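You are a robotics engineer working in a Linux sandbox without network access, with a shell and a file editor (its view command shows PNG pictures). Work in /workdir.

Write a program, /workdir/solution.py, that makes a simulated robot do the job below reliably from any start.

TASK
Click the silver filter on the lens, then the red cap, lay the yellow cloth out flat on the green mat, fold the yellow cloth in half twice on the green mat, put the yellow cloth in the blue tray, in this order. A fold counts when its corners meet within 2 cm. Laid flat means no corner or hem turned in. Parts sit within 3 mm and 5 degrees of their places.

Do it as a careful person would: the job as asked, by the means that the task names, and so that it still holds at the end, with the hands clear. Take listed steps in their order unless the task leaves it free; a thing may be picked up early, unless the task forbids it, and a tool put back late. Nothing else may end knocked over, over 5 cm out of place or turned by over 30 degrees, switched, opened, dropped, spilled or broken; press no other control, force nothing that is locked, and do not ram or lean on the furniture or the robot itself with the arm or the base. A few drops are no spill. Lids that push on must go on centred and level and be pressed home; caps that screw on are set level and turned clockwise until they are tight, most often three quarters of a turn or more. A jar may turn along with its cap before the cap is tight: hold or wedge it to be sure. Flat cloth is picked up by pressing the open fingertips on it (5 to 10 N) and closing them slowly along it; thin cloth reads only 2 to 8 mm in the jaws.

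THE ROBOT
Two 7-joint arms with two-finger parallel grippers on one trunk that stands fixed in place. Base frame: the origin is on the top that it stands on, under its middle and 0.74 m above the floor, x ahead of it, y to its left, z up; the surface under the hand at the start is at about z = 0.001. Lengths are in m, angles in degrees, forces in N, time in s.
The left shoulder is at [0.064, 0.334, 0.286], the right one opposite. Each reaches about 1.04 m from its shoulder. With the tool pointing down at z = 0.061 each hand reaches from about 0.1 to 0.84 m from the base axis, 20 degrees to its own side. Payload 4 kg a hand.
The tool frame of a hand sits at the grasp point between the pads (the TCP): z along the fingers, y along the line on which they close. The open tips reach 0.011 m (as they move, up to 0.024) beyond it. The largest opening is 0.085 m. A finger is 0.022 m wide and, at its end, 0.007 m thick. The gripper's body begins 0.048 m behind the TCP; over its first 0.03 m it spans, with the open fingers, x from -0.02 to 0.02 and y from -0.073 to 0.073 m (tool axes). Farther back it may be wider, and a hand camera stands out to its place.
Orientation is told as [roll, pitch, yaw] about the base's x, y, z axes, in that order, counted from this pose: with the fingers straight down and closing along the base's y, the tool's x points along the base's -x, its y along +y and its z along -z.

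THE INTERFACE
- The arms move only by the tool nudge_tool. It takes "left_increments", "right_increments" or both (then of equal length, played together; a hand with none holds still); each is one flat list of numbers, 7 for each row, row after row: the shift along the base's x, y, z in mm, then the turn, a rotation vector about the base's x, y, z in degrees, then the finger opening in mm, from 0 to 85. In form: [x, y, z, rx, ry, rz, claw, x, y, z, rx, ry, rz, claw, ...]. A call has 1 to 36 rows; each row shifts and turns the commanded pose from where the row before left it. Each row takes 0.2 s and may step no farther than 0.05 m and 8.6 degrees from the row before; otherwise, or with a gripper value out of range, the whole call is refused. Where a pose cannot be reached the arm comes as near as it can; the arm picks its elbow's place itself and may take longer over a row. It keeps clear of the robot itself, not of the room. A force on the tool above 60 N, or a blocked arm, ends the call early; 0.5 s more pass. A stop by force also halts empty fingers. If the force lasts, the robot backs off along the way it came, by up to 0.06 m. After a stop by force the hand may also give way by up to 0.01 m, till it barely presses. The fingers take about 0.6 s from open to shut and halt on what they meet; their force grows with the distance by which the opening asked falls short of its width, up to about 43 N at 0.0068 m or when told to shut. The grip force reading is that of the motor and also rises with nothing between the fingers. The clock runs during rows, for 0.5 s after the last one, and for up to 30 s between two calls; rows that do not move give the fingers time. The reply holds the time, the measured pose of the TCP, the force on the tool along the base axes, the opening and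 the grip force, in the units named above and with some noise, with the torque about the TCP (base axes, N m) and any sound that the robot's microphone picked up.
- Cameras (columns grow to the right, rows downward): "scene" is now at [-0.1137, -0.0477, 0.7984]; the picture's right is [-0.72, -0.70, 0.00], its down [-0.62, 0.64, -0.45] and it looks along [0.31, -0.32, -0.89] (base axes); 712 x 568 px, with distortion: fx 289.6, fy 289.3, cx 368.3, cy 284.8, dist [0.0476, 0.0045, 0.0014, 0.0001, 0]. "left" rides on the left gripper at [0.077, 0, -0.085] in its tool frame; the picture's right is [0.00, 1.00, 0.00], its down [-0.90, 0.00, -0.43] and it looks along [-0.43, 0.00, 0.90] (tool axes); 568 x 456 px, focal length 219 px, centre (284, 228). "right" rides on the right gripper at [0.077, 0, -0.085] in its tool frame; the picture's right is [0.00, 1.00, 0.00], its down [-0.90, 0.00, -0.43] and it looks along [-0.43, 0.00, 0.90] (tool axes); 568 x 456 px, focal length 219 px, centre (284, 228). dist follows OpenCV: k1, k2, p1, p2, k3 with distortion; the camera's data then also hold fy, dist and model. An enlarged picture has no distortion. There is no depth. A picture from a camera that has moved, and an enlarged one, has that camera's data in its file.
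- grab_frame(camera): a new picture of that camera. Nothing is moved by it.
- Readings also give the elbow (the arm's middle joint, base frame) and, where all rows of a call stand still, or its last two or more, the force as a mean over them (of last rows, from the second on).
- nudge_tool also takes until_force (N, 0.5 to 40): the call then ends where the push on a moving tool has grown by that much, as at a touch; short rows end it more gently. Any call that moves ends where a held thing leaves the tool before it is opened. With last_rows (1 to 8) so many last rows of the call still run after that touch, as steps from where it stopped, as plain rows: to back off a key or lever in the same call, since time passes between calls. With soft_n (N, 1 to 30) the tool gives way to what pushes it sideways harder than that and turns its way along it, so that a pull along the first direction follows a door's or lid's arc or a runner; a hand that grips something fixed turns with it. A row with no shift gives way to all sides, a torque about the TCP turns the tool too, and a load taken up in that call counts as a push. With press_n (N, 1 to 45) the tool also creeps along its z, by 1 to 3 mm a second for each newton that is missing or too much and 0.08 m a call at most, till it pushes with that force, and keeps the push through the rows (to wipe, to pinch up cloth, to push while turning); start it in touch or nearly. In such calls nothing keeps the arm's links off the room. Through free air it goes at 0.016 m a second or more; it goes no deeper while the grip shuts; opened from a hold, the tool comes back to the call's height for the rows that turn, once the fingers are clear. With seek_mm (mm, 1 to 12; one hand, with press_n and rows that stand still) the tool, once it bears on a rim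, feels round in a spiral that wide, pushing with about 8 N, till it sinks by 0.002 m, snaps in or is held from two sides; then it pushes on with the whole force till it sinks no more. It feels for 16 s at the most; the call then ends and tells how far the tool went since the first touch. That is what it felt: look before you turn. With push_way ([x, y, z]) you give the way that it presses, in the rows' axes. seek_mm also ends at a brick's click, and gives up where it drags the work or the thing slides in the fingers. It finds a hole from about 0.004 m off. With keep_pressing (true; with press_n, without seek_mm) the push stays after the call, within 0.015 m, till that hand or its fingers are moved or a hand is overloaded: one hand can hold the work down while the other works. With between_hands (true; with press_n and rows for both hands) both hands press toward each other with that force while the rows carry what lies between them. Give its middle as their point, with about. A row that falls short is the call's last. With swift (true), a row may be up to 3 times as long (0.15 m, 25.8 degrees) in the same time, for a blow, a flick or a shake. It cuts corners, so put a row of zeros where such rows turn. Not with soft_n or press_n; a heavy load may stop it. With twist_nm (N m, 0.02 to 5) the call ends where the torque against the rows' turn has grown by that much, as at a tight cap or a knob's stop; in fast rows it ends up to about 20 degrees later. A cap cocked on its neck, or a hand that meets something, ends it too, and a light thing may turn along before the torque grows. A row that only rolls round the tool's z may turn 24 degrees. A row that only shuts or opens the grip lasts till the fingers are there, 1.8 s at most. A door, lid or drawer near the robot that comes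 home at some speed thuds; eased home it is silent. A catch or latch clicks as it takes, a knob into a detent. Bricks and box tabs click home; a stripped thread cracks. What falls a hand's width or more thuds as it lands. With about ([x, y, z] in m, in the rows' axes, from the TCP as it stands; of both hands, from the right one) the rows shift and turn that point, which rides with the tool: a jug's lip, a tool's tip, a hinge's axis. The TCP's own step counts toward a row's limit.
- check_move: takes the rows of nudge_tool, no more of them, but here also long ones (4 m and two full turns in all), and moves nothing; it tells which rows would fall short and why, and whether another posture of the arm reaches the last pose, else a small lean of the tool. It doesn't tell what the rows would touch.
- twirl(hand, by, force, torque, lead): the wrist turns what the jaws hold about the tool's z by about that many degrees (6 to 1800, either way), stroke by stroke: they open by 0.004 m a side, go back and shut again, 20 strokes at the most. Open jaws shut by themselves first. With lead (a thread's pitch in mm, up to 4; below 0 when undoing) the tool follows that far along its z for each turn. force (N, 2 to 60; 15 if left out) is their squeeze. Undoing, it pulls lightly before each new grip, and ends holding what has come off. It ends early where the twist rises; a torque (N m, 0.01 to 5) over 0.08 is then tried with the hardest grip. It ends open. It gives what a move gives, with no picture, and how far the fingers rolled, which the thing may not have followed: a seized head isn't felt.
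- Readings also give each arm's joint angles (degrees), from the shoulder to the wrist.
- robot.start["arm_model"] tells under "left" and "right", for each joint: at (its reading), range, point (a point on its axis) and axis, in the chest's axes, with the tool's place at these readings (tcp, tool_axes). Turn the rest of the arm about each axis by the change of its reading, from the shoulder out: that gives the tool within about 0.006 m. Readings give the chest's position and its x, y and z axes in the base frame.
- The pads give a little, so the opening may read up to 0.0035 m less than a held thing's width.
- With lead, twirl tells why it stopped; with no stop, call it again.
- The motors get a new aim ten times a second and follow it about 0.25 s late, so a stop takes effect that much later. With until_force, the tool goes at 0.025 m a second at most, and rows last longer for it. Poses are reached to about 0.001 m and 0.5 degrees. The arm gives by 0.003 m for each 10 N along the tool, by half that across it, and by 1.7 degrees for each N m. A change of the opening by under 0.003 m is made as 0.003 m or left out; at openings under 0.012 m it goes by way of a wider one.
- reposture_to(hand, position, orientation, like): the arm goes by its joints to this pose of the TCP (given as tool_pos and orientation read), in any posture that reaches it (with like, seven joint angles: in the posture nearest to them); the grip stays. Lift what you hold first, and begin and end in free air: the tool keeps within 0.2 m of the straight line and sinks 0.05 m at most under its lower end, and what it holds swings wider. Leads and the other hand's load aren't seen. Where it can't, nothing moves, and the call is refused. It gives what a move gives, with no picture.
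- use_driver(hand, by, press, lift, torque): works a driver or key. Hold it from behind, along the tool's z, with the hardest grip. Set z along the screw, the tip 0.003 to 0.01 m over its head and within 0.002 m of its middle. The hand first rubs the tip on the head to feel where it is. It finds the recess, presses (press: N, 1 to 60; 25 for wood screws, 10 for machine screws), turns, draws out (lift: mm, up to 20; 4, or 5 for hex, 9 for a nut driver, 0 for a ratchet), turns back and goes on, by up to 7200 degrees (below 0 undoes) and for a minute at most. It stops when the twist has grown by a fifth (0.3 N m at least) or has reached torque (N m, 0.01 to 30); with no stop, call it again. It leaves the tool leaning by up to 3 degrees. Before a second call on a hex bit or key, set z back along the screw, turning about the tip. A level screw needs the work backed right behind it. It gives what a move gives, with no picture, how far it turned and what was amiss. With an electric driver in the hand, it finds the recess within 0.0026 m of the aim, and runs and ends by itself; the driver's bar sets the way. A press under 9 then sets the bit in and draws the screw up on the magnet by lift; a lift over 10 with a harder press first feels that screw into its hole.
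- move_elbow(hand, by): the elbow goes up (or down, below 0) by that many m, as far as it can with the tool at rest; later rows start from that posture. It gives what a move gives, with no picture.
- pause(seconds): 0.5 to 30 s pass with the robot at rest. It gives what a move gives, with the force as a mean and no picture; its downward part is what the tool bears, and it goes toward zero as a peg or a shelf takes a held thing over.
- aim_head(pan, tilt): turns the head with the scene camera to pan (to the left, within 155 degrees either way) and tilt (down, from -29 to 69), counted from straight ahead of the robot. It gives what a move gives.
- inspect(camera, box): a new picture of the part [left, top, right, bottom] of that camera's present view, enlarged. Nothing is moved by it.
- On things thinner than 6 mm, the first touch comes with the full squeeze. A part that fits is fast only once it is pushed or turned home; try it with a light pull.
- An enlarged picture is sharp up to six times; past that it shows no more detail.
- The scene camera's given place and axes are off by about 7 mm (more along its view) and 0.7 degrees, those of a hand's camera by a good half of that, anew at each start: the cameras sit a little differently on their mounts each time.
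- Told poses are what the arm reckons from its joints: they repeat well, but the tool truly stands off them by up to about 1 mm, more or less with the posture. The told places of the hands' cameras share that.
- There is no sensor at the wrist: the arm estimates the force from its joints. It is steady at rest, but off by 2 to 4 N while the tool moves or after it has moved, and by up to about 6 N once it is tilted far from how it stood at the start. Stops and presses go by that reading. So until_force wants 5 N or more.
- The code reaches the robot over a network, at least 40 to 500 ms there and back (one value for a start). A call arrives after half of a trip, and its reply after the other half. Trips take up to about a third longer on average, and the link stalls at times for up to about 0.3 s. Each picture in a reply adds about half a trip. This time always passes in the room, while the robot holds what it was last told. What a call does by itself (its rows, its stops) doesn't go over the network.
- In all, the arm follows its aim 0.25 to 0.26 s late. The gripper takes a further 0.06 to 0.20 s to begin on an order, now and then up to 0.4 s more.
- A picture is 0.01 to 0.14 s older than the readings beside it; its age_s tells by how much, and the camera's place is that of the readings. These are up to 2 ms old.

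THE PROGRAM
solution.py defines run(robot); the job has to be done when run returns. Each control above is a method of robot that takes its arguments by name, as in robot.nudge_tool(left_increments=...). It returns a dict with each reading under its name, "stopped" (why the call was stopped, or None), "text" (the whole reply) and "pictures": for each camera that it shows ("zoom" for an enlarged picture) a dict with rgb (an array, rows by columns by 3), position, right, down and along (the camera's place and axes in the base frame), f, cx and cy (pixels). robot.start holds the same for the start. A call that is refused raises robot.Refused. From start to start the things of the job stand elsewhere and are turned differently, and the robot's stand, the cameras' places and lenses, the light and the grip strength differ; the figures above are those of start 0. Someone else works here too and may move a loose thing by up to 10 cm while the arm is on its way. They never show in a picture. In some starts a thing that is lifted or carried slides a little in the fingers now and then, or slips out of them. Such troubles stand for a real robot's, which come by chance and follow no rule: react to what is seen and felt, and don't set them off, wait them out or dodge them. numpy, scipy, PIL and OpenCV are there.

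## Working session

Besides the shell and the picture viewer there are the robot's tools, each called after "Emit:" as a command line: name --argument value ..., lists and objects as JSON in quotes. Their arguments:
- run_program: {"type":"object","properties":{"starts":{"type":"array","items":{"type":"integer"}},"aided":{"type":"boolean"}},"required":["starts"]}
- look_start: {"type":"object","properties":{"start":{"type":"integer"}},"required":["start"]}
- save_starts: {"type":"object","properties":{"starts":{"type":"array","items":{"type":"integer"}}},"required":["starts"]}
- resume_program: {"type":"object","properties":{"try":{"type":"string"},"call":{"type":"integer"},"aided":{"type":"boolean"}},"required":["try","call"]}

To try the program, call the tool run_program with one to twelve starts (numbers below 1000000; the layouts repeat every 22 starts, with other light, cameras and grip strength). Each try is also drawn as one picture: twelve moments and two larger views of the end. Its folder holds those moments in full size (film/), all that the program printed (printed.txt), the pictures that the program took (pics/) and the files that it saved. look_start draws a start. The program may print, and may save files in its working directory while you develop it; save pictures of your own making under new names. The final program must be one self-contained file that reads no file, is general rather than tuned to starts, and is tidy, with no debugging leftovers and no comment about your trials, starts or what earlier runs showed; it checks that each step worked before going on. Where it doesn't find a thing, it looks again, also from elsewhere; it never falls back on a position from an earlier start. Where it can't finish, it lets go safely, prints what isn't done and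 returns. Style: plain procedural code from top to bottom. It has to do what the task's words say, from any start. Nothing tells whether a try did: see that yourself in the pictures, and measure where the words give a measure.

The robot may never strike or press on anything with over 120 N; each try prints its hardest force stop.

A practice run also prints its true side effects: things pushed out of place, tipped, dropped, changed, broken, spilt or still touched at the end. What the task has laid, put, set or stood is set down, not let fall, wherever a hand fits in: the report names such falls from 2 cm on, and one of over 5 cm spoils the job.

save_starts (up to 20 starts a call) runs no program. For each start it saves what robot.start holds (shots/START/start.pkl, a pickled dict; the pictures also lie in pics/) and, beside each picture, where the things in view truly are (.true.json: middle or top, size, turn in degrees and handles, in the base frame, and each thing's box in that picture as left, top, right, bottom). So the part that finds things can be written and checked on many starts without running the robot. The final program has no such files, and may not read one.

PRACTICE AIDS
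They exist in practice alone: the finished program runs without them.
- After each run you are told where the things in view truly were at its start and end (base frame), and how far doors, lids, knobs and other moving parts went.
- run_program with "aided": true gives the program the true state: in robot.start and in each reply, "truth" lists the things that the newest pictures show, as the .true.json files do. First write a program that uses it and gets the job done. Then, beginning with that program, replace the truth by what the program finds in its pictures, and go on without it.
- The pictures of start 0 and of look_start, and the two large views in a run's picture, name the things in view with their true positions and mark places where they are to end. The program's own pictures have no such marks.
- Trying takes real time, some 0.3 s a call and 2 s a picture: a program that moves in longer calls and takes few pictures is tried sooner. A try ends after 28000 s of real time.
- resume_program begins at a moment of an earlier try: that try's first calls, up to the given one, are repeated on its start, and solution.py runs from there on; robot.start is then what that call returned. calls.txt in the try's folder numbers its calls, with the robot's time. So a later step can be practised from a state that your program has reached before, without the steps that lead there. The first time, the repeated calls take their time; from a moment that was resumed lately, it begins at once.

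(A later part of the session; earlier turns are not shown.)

```bash
cd /workdir && cat src/c_parts.py; cat dev/dbg.py dev/q3.py dev/q2.py dev/mk.sh dev/load.py dev/lay.py dev/mont.py dev/t5.py
```

```text
# ---------------------------------------------------------------- finding the lens, the filter and the cap

SIZE = {'lens': (0.023, 0.066), 'filter': (0.025, 0.022), 'cap': (0.025, 0.014)}      # radius, height
RIMS = {'lens': [(0.0212, 90)], 'filter': [(0.0185, 180), (0.0213, 70)], 'cap': [(0.025, 180)]}      # radius, half arc


def likeness(name, pic, places, top):
    """From 0 to 1: how well this picture shows the part at each of the places, with its top at this height."""
    radius, height = SIZE[name]
    around = np.array([unit(angle) for angle in range(0, 360, 30)])
    far = (places - pic['position'][:2]) @ around.T > 0

    def ring(size, z):
        points = np.dstack([places[:, None] + size * around, np.broadcast_to(z, far.shape)])
        return sample(pic, points)
    outline = np.where(far, top, 0.0)
    outer, inner = ring(radius + 0.009, outline), ring(radius - 0.008, np.where(far, top, top - height))
    light = np.median(outer.sum(axis=2), axis=1)[:, None]
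    if name == 'cap':
        score = is_red(inner).mean(axis=1) * (1 - is_red(outer).mean(axis=1))
    elif name == 'lens':
        glass = ring(0.011, top).astype(float)
        tint = np.minimum(0.5 + (glass[..., 2] > 1.1 * glass[..., 0]).mean(axis=1), 1)
        score = (inner.sum(axis=2) < 0.5 * light).mean(axis=1) * tint * is_bare(outer).mean(axis=1)
    else:
        glass, rim = ring(0.011, top).astype(float), ring(radius - 0.003, top).astype(float)
        silver = (rim[..., 2] > 0.62 * rim[..., 0]) & (rim.sum(axis=2) > 0.85 * light) & ~is_green(rim)
        score = (glass.sum(axis=2) < 0.7 * light).mean(axis=1) * silver.mean(axis=1) * is_bare(outer).mean(axis=1)
    return score * in_view(pic, np.column_stack([places, np.full(len(places), top)]))


def find_part(name, pics, near=(0.2, -0.1), within=0.6, top=None):
    """The place where the pictures show the part, or None."""
    top = SIZE[name][1] if top is None else top
    points = grid(near, within, 0.0025, top)
    blobs = 0
    for pic in pics:
        view = sample(pic, points)
        odd = np.float32(is_red(view) if name == 'cap' else ~is_bare(view) | (view.sum(axis=2) < 260))
        blobs += (cv2.blur(odd, (11, 11)) > 0.6) & (cv2.blur(odd, (41, 41)) < 0.65) & in_view(pic, points)
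    places = points[blobs >= min(2, len(pics))][:32000, :2]
    if len(places) == 0:
        return None
    score = np.sort([likeness(name, pic, places, top) for pic in pics], axis=0)[-3:].mean(axis=0)
    best = (score > 0.9 * score.max()) & (np.linalg.norm(places - places[np.argmax(score)], axis=1) < 0.015)
    return places[best].mean(axis=0) if score.max() > 0.55 else None


def rim_centre(name, pic, near):
    """The exact middle of a part's top, near this point, or None; the rim's size tells how far away it is."""
    cell, half = 0.00025, 0.04
    view = cv2.GaussianBlur(np.sqrt(sample(pic, grid(near, half, cell, near[2])).astype(np.float32)), (0, 0), 1.6)
    slopes = np.gradient(view, axis=(1, 0))
    camera = camera_pose(pic)[0]
    marks = np.array([radius * unit(heading(near - camera) + angle)
                      for radius, arc in RIMS[name] for angle in np.arange(-arc + 2, arc, 4)])
    outward = marks / np.linalg.norm(marks, axis=1, keepdims=True)

    best = np.array([0.0, 0.0, 1.0])      # shift along x and y, and scale
    for steps, step in (((16, 16, 4), (6e-4, 6e-4, 0.02)), ((4, 4, 5), (2e-4, 2e-4, 0.005)), ((3, 3, 4), (6e-5, 6e-5, 0.0012))):
        tries = best + np.mgrid[[slice(-n, n + 1) for n in steps]].reshape(3, -1).T * step
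        cells = np.float32((tries[:, None, :2] + tries[:, None, 2:] * marks + half) / cell)
        across = sum(cv2.remap(slope, cells, None, cv2.INTER_CUBIC) * part[:, None] for slope, part in zip(slopes, outward.T))
        edges = np.linalg.norm(across, axis=2)
        pick = np.argmax(np.sqrt(edges).mean(axis=1))
        best = tries[pick]
    if np.mean(edges[pick] > 0.15) < 0.75:
        return None
    return camera + (near + [best[0], best[1], 0] - camera) / best[2]


# ---------------------------------------------------------------- keeping clear

HAND_BALLS = np.array([      # x, y, z from the fingertips in the tool's axes, and radius
    [0, 0.04, -0.018, 0.012], [0, -0.04, -0.018, 0.012], [0, 0.046, -0.048, 0.014], [0, -0.046, -0.048, 0.014],
    [0, 0.052, -0.09, 0.02], [0, -0.052, -0.09, 0.02], [0, 0, -0.105, 0.036], [0, 0, -0.15, 0.042],
    [0, 0, -0.2, 0.046], [0, 0, -0.26, 0.046], [0, 0, -0.33, 0.048],
    [0.078, 0, -0.125, 0.028], [0.045, 0, -0.2, 0.045], [-0.034, 0, -0.128, 0.028]])


def column(bottom, top, radius):
    around = radius * np.array([[*unit(angle), 0] for angle in range(0, 360, 15)])
    return np.vstack([middle + around for middle in np.linspace(bottom, top, int(length(np.subtract(top, bottom)) / 0.01) + 1)])


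def robot_surfaces():
    """Points on the camera mast and on the arms' feet."""
    plate = np.mgrid[-0.11:0.075:20j, -0.026:0.026:6j, 0.087:0.107:3j].reshape(3, -1).T
    feet = [column([*foot, 0], [*foot, 0.33], 0.048) for foot in FOOT.values()]
    return np.vstack([column([0, 0, 0], [0, 0, 0.045], 0.052), column([0, 0, 0.05], [0, 0, 0.08], 0.04), plate,
                      column([0, 0, 0.11], [-0.1, 0, 0.75], 0.022), *feet])


def clutter(pics):
    """Points that may be filled by things on the bench: no picture sees the bare bench through them."""
    ground = grid((0.25, 0), 1.0, 0.01, 0)
    filled, found = ground[..., 0] > 0.02, []
    for z in np.arange(0.015, 0.14, 0.02):
        points = ground + z * UP
        filled &= ~np.any([is_bare(sample(pic, points)) & in_view(pic, points) for pic in pics], axis=0)
        found.append(points[filled])
    return np.vstack(found)


def strains(poses, obstacles):
    """For the hands' poses: numbers that grow as joints near their limits, and arms near obstacles or each other."""
    balls, found = [], []
    for hand, pose in poses.items():
        shoulder, elbow, wrist, excess = arm_points(hand, pose)
        outer = np.vstack([np.column_stack([pose[:3] + HAND_BALLS[:, :3] @ tool_axes(pose).T, HAND_BALLS[:, 3]]),
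                           np.linspace([*wrist, 0.046], [*elbow, 0.05], 6)])
        gaps = obstacles.query(outer[:, :3], distance_upper_bound=0.1)[0] - outer[:, 3]
        found += [excess, np.maximum(1 - gaps / 0.03, 0) ** 1.5]
        balls.append(np.vstack([outer, np.linspace([*elbow, 0.05], [*shoulder, 0.05], 7)[1:]]))
    if len(balls) == 2:
        a, b = balls
        gaps = np.linalg.norm(a[:, None, :3] - b[:, :3], axis=2) - a[:, 3:] - b[:, 3]
        found.append(np.maximum(1 - gaps.min(axis=1) / 0.045, 0) ** 1.5)
    return np.concatenate(found)


def crowding(hand, poses, obstacles):
    return sum(np.sum(strains({hand: pose}, obstacles) ** 2) for pose in poses)


def eased(wanted, before, obstacles):
    """The wanted poses, leant and turned no more than the joints and the room ask, and close to the poses before."""
    def with_change(change):
        return {hand: wanted[hand] + [0, 0, 0, *part] for hand, part in zip(wanted, change.reshape(-1, 3))}

    start = np.concatenate([[0, *(before[hand] - wanted[hand])[4:]] for hand in wanted])

    def errors(step):
        return np.concatenate([(start + step) / 25, step / 40, strains(with_change(start + step), obstacles)])
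    return with_change(start + least_squares(errors, 0 * start, x_scale=10, xtol=1e-3, ftol=1e-3, max_nfev=30).x)


# ---------------------------------------------------------------- looking round

bench = {}      # the last look round: its pictures, the mat and the clutter; later also the lens
PARKED = {'right': np.array([0.36, -0.45, 0.3, 180, 0, 0]), 'left': np.array([0.33, 0.28, 0.33, 90, 0, 0])}


def set_opening(hand, width):
    move({hand: [gripping(where(hand), width)]})


def rise(hand, z=0.18):
    """Straight up, if the hand is lower than z."""
    pose = where(hand)
    if pose[2] < z - 0.005:
        move({hand: [at_height(pose, z)]})


def park(hand):
    rise(hand)
    if length(where(hand)[:3] - PARKED[hand][:3]) > 0.02:
        swing(hand, PARKED[hand])


def overhead(hand, place, yaw, z=0.3):
    """A picture of the open hand's camera, looking almost straight down on this place."""
    rise(hand)
    if opening[hand] < 85:
        set_opening(hand, 85)
    swing(hand, wound(hand, [*place, z, yaw, *(-20 * unit(yaw))]))
    return picture(hand)


def survey():
    """Looks over the whole bench with all three cameras."""
    park('left')
    pics = [overhead('right', (0.3, y), yaw) for y, yaw in ((-0.1, 90), (-0.42, 90), (-0.42, 270), (-0.12, 270))]
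    park('right')
    pics.append(picture('scene'))
    pics += [overhead('left', (0.3, y), yaw, 0.27) for y, yaw in ((-0.18, 90), (-0.18, 180), (-0.03, 250))]
    park('left')
    mat = rough_mat(pics)
    if mat is None:
        raise Trouble('the green mat is not in view')
    bench.update(mat=calibrate(pics, mat), clutter=clutter(pics), pics=pics)


# ---------------------------------------------------------------- clicking the parts on

STACK_TOP = {'lens': 0.066, 'filter': 0.078, 'cap': 0.082}      # height of the lens with the parts on it
BELOW = {'filter': 'lens', 'cap': 'filter'}
JAWS = 68


def backed_off(pose, back, aside=0.0):
    """The pose drawn back along the fingers and, by `aside`, away from the camera's side."""
    axes = tool_axes(pose)
    return pose - [*(back * axes[:, 2] + aside * axes[:, 0]), 0, 0, 0]


def placed(pose, place):
    return np.array([*place[:2], *pose[2:]])


def plan_carry(part, lens):
    """The hand, and its poses at the part and on the lens, that keep best clear; both lean alike, so the part stays level.

    `part` and `lens` are the fingertips' places."""
    def obstacles(place):
        points = bench['clutter']
        return cKDTree(np.vstack([robot_surfaces(), points[np.linalg.norm(points[:, :2] - place[:2], axis=1) > 0.04]]))

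    def options(hand, place, lean, aside, tree):
        tip = place + 0.011 * abs(np.sin(np.radians(lean))) * UP
        poses = [wound(hand, [*tip, yaw, *(lean * unit(yaw))]) for yaw in range(0, 360, 15)]
        costs = [crowding(hand, [pose, backed_off(pose, 0.08, aside), at_height(pose, 0.18)], tree) for pose in poses]
        return [(cost, pose) for cost, pose in zip(costs, poses) if cost < 4]

    at_part, at_lens = obstacles(part), obstacles(lens)
    plans = []
    for hand in HANDS:
        for lean in range(-20, 21, 4):
            puts = options(hand, lens, lean, 0.03, at_lens)
            for pick_cost, pick in options(hand, part, lean, 0.0, at_part):
                for put_cost, put in puts:
                    twist = abs(put[3] - azimuth(hand, put) - pick[3] + azimuth(hand, pick))
                    cost = pick_cost + put_cost + (lean / 20) ** 2 + (twist / 150) ** 2 + 0.15 * (hand == 'left')
                    plans.append((cost, hand, pick, put))
    plans = sorted(plans, key=lambda plan: plan[0])[:60]
    on_the_way = [cost + crowding(hand, np.linspace(at_height(pick, 0.14), at_height(put, 0.14), 6)[1:-1], at_lens)
                  for cost, hand, pick, put in plans]
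    if min(on_the_way, default=np.inf) > 8:
        raise Trouble('the part is out of reach')
    return plans[np.argmin(on_the_way)][1:]


def press_down(hand, force, rows):
    """Presses straight down for a while; tells whether something snapped in."""
    play({hand: [[0, 0, 0, 0, 0, 0, opening[hand]]] * rows}, press_n=force, push_way=[0, 0, -1])
    return 'snap' in readings['text']


def look_at(name, hand, near):
    return rim_centre(name, picture(hand, near, 3), np.array(near))


def holds_part(hand):
    return 0.042 < readings[hand + '_gripper_width'] < 0.056


def lower_gently(hand, pose):
    move({hand: [shifted(pose, z=0.03)]})
    move({hand: [pose]}, step=0.005, until_force=10)


def locate_parts(name):
    """The middles of the tops of this part and of the one that it goes on, from the last look round."""
    below, pics = BELOW[name], bench['pics']
    lens = bench['lens'] if 'lens' in bench else find_part(below, pics, top=STACK_TOP[below])
    part = find_part(name, pics)
    if part is not None and lens is not None:
        return np.append(part, SIZE[name][1] + MAT_Z * (outside(bench['mat'], part) < 0)), np.append(lens, STACK_TOP[below])
    part = find_part(name, pics, top=STACK_TOP[name] + 0.003)
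    if part is None:
        raise Trouble(f'the {name} or the lens is not in view')
    return np.append(part, STACK_TOP[name] + 0.003), np.append(part, STACK_TOP[below])


def click_on(name):
    height = SIZE[name][1] - 0.001
    part, lens = locate_parts(name)
    bench.pop('lens', None)
    hand, pick, put = plan_carry(part - height * UP, np.append(lens[:2], STACK_TOP[name] - height))
    park(other(hand))
    rise(hand)
    swing(hand, at_height(pick, 0.18))

    move({hand: [gripping(backed_off(pick, 0.08), JAWS)]})
    part = look_at(name, hand, part)
    if part is None:
        raise Trouble(f'the {name} is no longer where it was')
    pick = placed(pick, part)
    lower_gently(hand, pick)
    set_opening(hand, 0)
    grip_to_top = part[2] - where(hand)[2]
    if not holds_part(hand):
        set_opening(hand, JAWS)
        raise Trouble(f'the fingers missed the {name}')

    over = backed_off(put, 0.08, 0.03)
    move({hand: [at_height(pick, 0.14), at_height(over, 0.14), over]}, step=0.025)
    held = look_at(name, hand, where(hand)[:3] + grip_to_top * UP) if holds_part(hand) else None
    lens = look_at(BELOW[name], hand, lens)
    if held is None or lens is None:
        if holds_part(hand):
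            move({hand: [at_height(over, 0.14), at_height(pick, 0.14)]}, step=0.025)
            lower_gently(hand, shifted(pick, z=-0.001))
        set_opening(hand, JAWS)
        raise Trouble(f'the {name} has slipped or the lens has moved')
    put = shifted(where(hand), (lens - held)[:2], lens[2] - held[2] + SIZE[name][1])
    move({hand: [shifted(put, z=0.025), shifted(put, z=0.004)]}, step=0.015)
    snapped = press_down(hand, 24, 10)
    set_opening(hand, JAWS)

    put = placed(at_height(put, STACK_TOP[name]), lens)
    for _ in range(2):
        move({hand: [backed_off(put, 0.07)]})
        top = look_at(name, hand, put[:3])
        if top is None or length((top - lens)[:2]) > 0.0035:
            raise Trouble(f'the {name} is not centred on the lens')
        if snapped:
            bench['lens'] = top[:2]
            return
        low_corner = 0.008 * np.clip(put[4:] @ unit(put[3]) / 3, -1, 1) * unit(put[3])
        move({hand: [gripping(shifted(placed(put, top), low_corner, z), 36) for z in (0.04, 0.012)]})
        snapped = press_down(hand, 32, 12) or abs(where(hand)[2] - STACK_TOP[name]) < 0.003
        move({hand: [gripping(shifted(put, z=0.02), 36), gripping(shifted(put, z=0.03), JAWS)]})
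    raise Trouble(f'the {name} has not clicked home')

np.set_printoptions(precision=4, suppress=True, linewidth=200)
_play = play
def play(rows, **options):
    ok = _play(rows, **options)
    extra = [l for l in readings['text'].split('\n') if not l.startswith(('time', 'left_', 'right_', 'chest', 'head', 'left joints', 'right joints'))]
    if extra and 'as much as was asked' not in extra[0]: print('   !', readings['time'], extra)
    return ok
def say(h, tag=''):
    r = readings
    print(tag, 't', r['time'], h, where(h), 'F', r[h + '_force'], 'w', r[h + '_gripper_width'], r[h + '_grip_force'], 'q', r[h + '_joint angles'])
def truth(r, name='yellow cloth'):
    for t in r.get('truth', []):
        if t['name'] == name: return t
def begin(r):
    global robot
    robot = r
    note(robot.start if 'left_tool_pos' in robot.start else robot.pause(seconds=0.5))
    for h in HANDS: opening[h] = 0.0 if readings[h + '_grip_force'] > 5 else min(85.0, 1000 * readings[h + '_gripper_width'])
def trace(name, show=None):
    f = globals()[name]
    def w(*a, **k):
        r = f(*a, **k)
        print('  %.0f' % readings.get('time', 0), name, show(r, *a, **k) if show else r)
        return r
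    globals()[name] = w
def tc(tag=''):
    t = truth(robot.grab_frame(camera='scene'))
    if t: print('  TRUE', tag, t['own_corners'], t['lies_open'], t['top_z'])
def rp(p): return [round(float(v), 3) for v in p[:3]] + [round(float(v)) for v in p[3:]]
def hs(): return [(rp(where(h)), readings[h + '_gripper_width'], readings[h + '_grip_force']) for h in HANDS]
def quick_survey():
    pics = [dict(robot.start['pictures'][n], name=n) for n in ('scene', 'left', 'right')]
    park('left'); pics += [overhead('right', (0.3, -0.25), 90)]
    bench.update(mat=calibrate(pics, rough_mat(pics)), clutter=clutter(pics), pics=pics)
    bench['lens'] = find_part('lens', pics)
    if bench['lens'] is None: del bench['lens']
STRETCH = True
def run(r):
    begin(r)
    trace('plan_pinches', lambda r, *a, **k: (round(r[0], 1), [rp(p) for p in r[1].values()]))
    _h = holds_cloth
    def hc(h):
        ok = _h(h)
        if not ok: print('  miss', h, rp(where(h)), readings[h + '_gripper_width'], readings[h + '_grip_force'])
        return ok
    globals()['holds_cloth'] = hc
    trace('carry', lambda r, *a, **k: (r, round(2 * length(held_line()[1]), 3), [(readings[h + '_gripper_width'], readings[h + '_force'][1]) for h in HANDS]))
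    quick_survey(); choose_workplace()
    for k in range(4):
        O = see_cloth(); tc(); print('area %.2f' % (area_of(O) / SIDE ** 2), lies_flat(O))
        if lies_flat(O): break
        P = corner_pairs(O)
        if k == 0: P = [max([p for p in P if abs(length(p[0]['left'][0] - p[0]['right'][0]) - 0.343) < 0.012], key=lambda p: -(np.array([[0, 1], [-1, 0]]).T @ direction(p[0]['left'][0] - p[0]['right'][0])) @ (p[0]['right'][0] - O.mean(0)))]
        tips, turn, last = P[0]; print('pair', [(t[0].round(3).tolist(), round(heading(t[1])), round(t[2])) for t in tips.values()], round(turn), last)
        try: spread_out(tips, turn, last)
        except Trouble as e:
            print('TROUBLE', e); break
def run(r):
    begin(r)
    trace('look_at', lambda r, n, h, near: (n, h, None if r is None else ((r - near) * 1000).round(1).tolist()))
    trace('plan_carry', lambda r, *a: (r[0], r[1].round(3).tolist(), r[2].round(3).tolist()))
    trace('press_down', lambda r, h, f, n: (r, f, where(h)[:3], readings[h + '_force']))
    survey()
    for n in ('filter', 'cap'):
        for k in range(3):
            try:
                click_on(n); break
            except Trouble as e:
                print('TROUBLE', e)
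                for h in HANDS: rise(h)
                survey()
    for h in HANDS: rise(h)
#!/bin/bash
# mk.sh [experiment] : builds solution.py
cd /workdir
if [ -z "$1" ]; then cat src/*.py > solution.py; else cat src/*.py dev/dbg.py dev/$1.py > solution.py; fi
python3 -m py_compile solution.py
import json, glob, cv2, numpy as np, os
def pic(path):
    d = json.load(open(path[:-4] + '.json'))
    d = {k: np.array(v) if isinstance(v, list) else v for k, v in d.items()}
    d['rgb'] = cv2.imread(path)[:, :, ::-1].copy()
    return d
def pics(run, pat='*'):
    return [(os.path.basename(p), pic(p)) for p in sorted(glob.glob(f'/workdir/{run}/pics/{pat}.png'))]
def load(*names):
    g = {}
    exec(''.join(open('/workdir/src/' + n).read() for n in (names or sorted(os.listdir('/workdir/src')))), g)
    return g
def sheet(ims, cols, path='/workdir/my/m.png', rgb=True):
    H = max(i.shape[0] for i in ims); W = max(i.shape[1] for i in ims)
    ims = [np.pad(i if i.ndim == 3 else np.dstack([i] * 3), ((0, H - i.shape[0] + 2), (0, W - i.shape[1] + 2), (0, 0))) for i in ims]
    while len(ims) % cols: ims.append(ims[0] * 0)
    o = np.vstack([np.hstack(ims[i:i + cols]) for i in range(0, len(ims), cols)])
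    cv2.imwrite(path, o[:, :, ::-1] if rgb else o)
import json,glob,numpy as np
def things(s):
    D={}
    for c in ('scene','left','right'):
        for t in json.load(open(f'/workdir/shots/{s}/pics/000_{c}.true.json'))['things']:
            D.setdefault(t['name'],t)
    return D
if __name__=='__main__':
  for s in range(22):
    D=things(s)
    o=''
    for n in ('zoom lens','silver filter','red cap'):
        t=D.get(n); o+=' %s(%.3f,%.3f t%d)'%(n.split()[1][:3],*t['centre'][:2],t['tilt']) if t else ' -'
    m=D['green mat']['top']; tr=D['lens tray']
    c=np.array(D['yellow cloth']['own_corners'])[:,:2]
    print(s,o,'mat',m[:2],'tray',tr['top'][:2],tr['yaw'],'c',c.round(2).tolist())
import sys
from PIL import Image, ImageDraw
import os
def mont(files, out, cols=3, scale=1.0):
    ims=[Image.open(f).convert('RGB') for f in files]
    w=int(max(i.width for i in ims)*scale); h=int(max(i.height for i in ims)*scale)
    rows=(len(ims)+cols-1)//cols
    W=Image.new('RGB',(w*cols,h*rows))
    for k,(i,f) in enumerate(zip(ims,files)):
        i=i.resize((int(i.width*scale),int(i.height*scale)),Image.LANCZOS)
        ImageDraw.Draw(i).text((3,3),'/'.join(f.replace('/pics','').split('/')[-2:]),fill=(255,0,255))
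        W.paste(i,((k%cols)*w,(k//cols)*h))
    W.save(out)
if __name__=='__main__':
    mont(sys.argv[4:],sys.argv[1],int(sys.argv[2]),float(sys.argv[3]))
import sys, time; sys.path.insert(0,'/workdir/dev')
from load import *; from lay import things
g=load(); globals().update(g)
np.set_printoptions(precision=4, suppress=True)
ims=[]
for s in (0,10,21,4):
    P=[dict(p,name=n[4:-4]) for n,p in pics(f'runs/040_start{s}') if 'zoom' not in n][3:11]
    for m in mounts: mounts[m]=np.zeros(6)
    mat=calibrate(P,rough_mat(P))
    Q=P[:4]; O=cloth_outline(Q,mat[:2]); pts,v=top_view(Q,mat[:2],0.3,0.004); v=v.astype(np.uint8).copy()
    px=lambda p: tuple(np.int32((np.array(p[:2])-pts[0,0,:2])/CELL+0.5))
    for p in O: v[px(p)[::-1]]=(255,0,255)
    for p,d,a in tips_of(O): cv2.line(v,px(p),px(p+0.03*d),(255,0,0),1); cv2.putText(v,'%d'%a,px(p),0,0.5,(255,255,255))
    for k,c in enumerate(things(s)['yellow cloth']['own_corners']): cv2.circle(v,px(c),3,(0,0,255),1)
    T=np.array([t[0] for t in tips_of(O)]); print(s,area_of(O)/SIDE**2); print(np.linalg.norm(T[:,None]-T,axis=2).round(3))
    ims.append(v[30:570,100:560])
sheet(ims,4)
```

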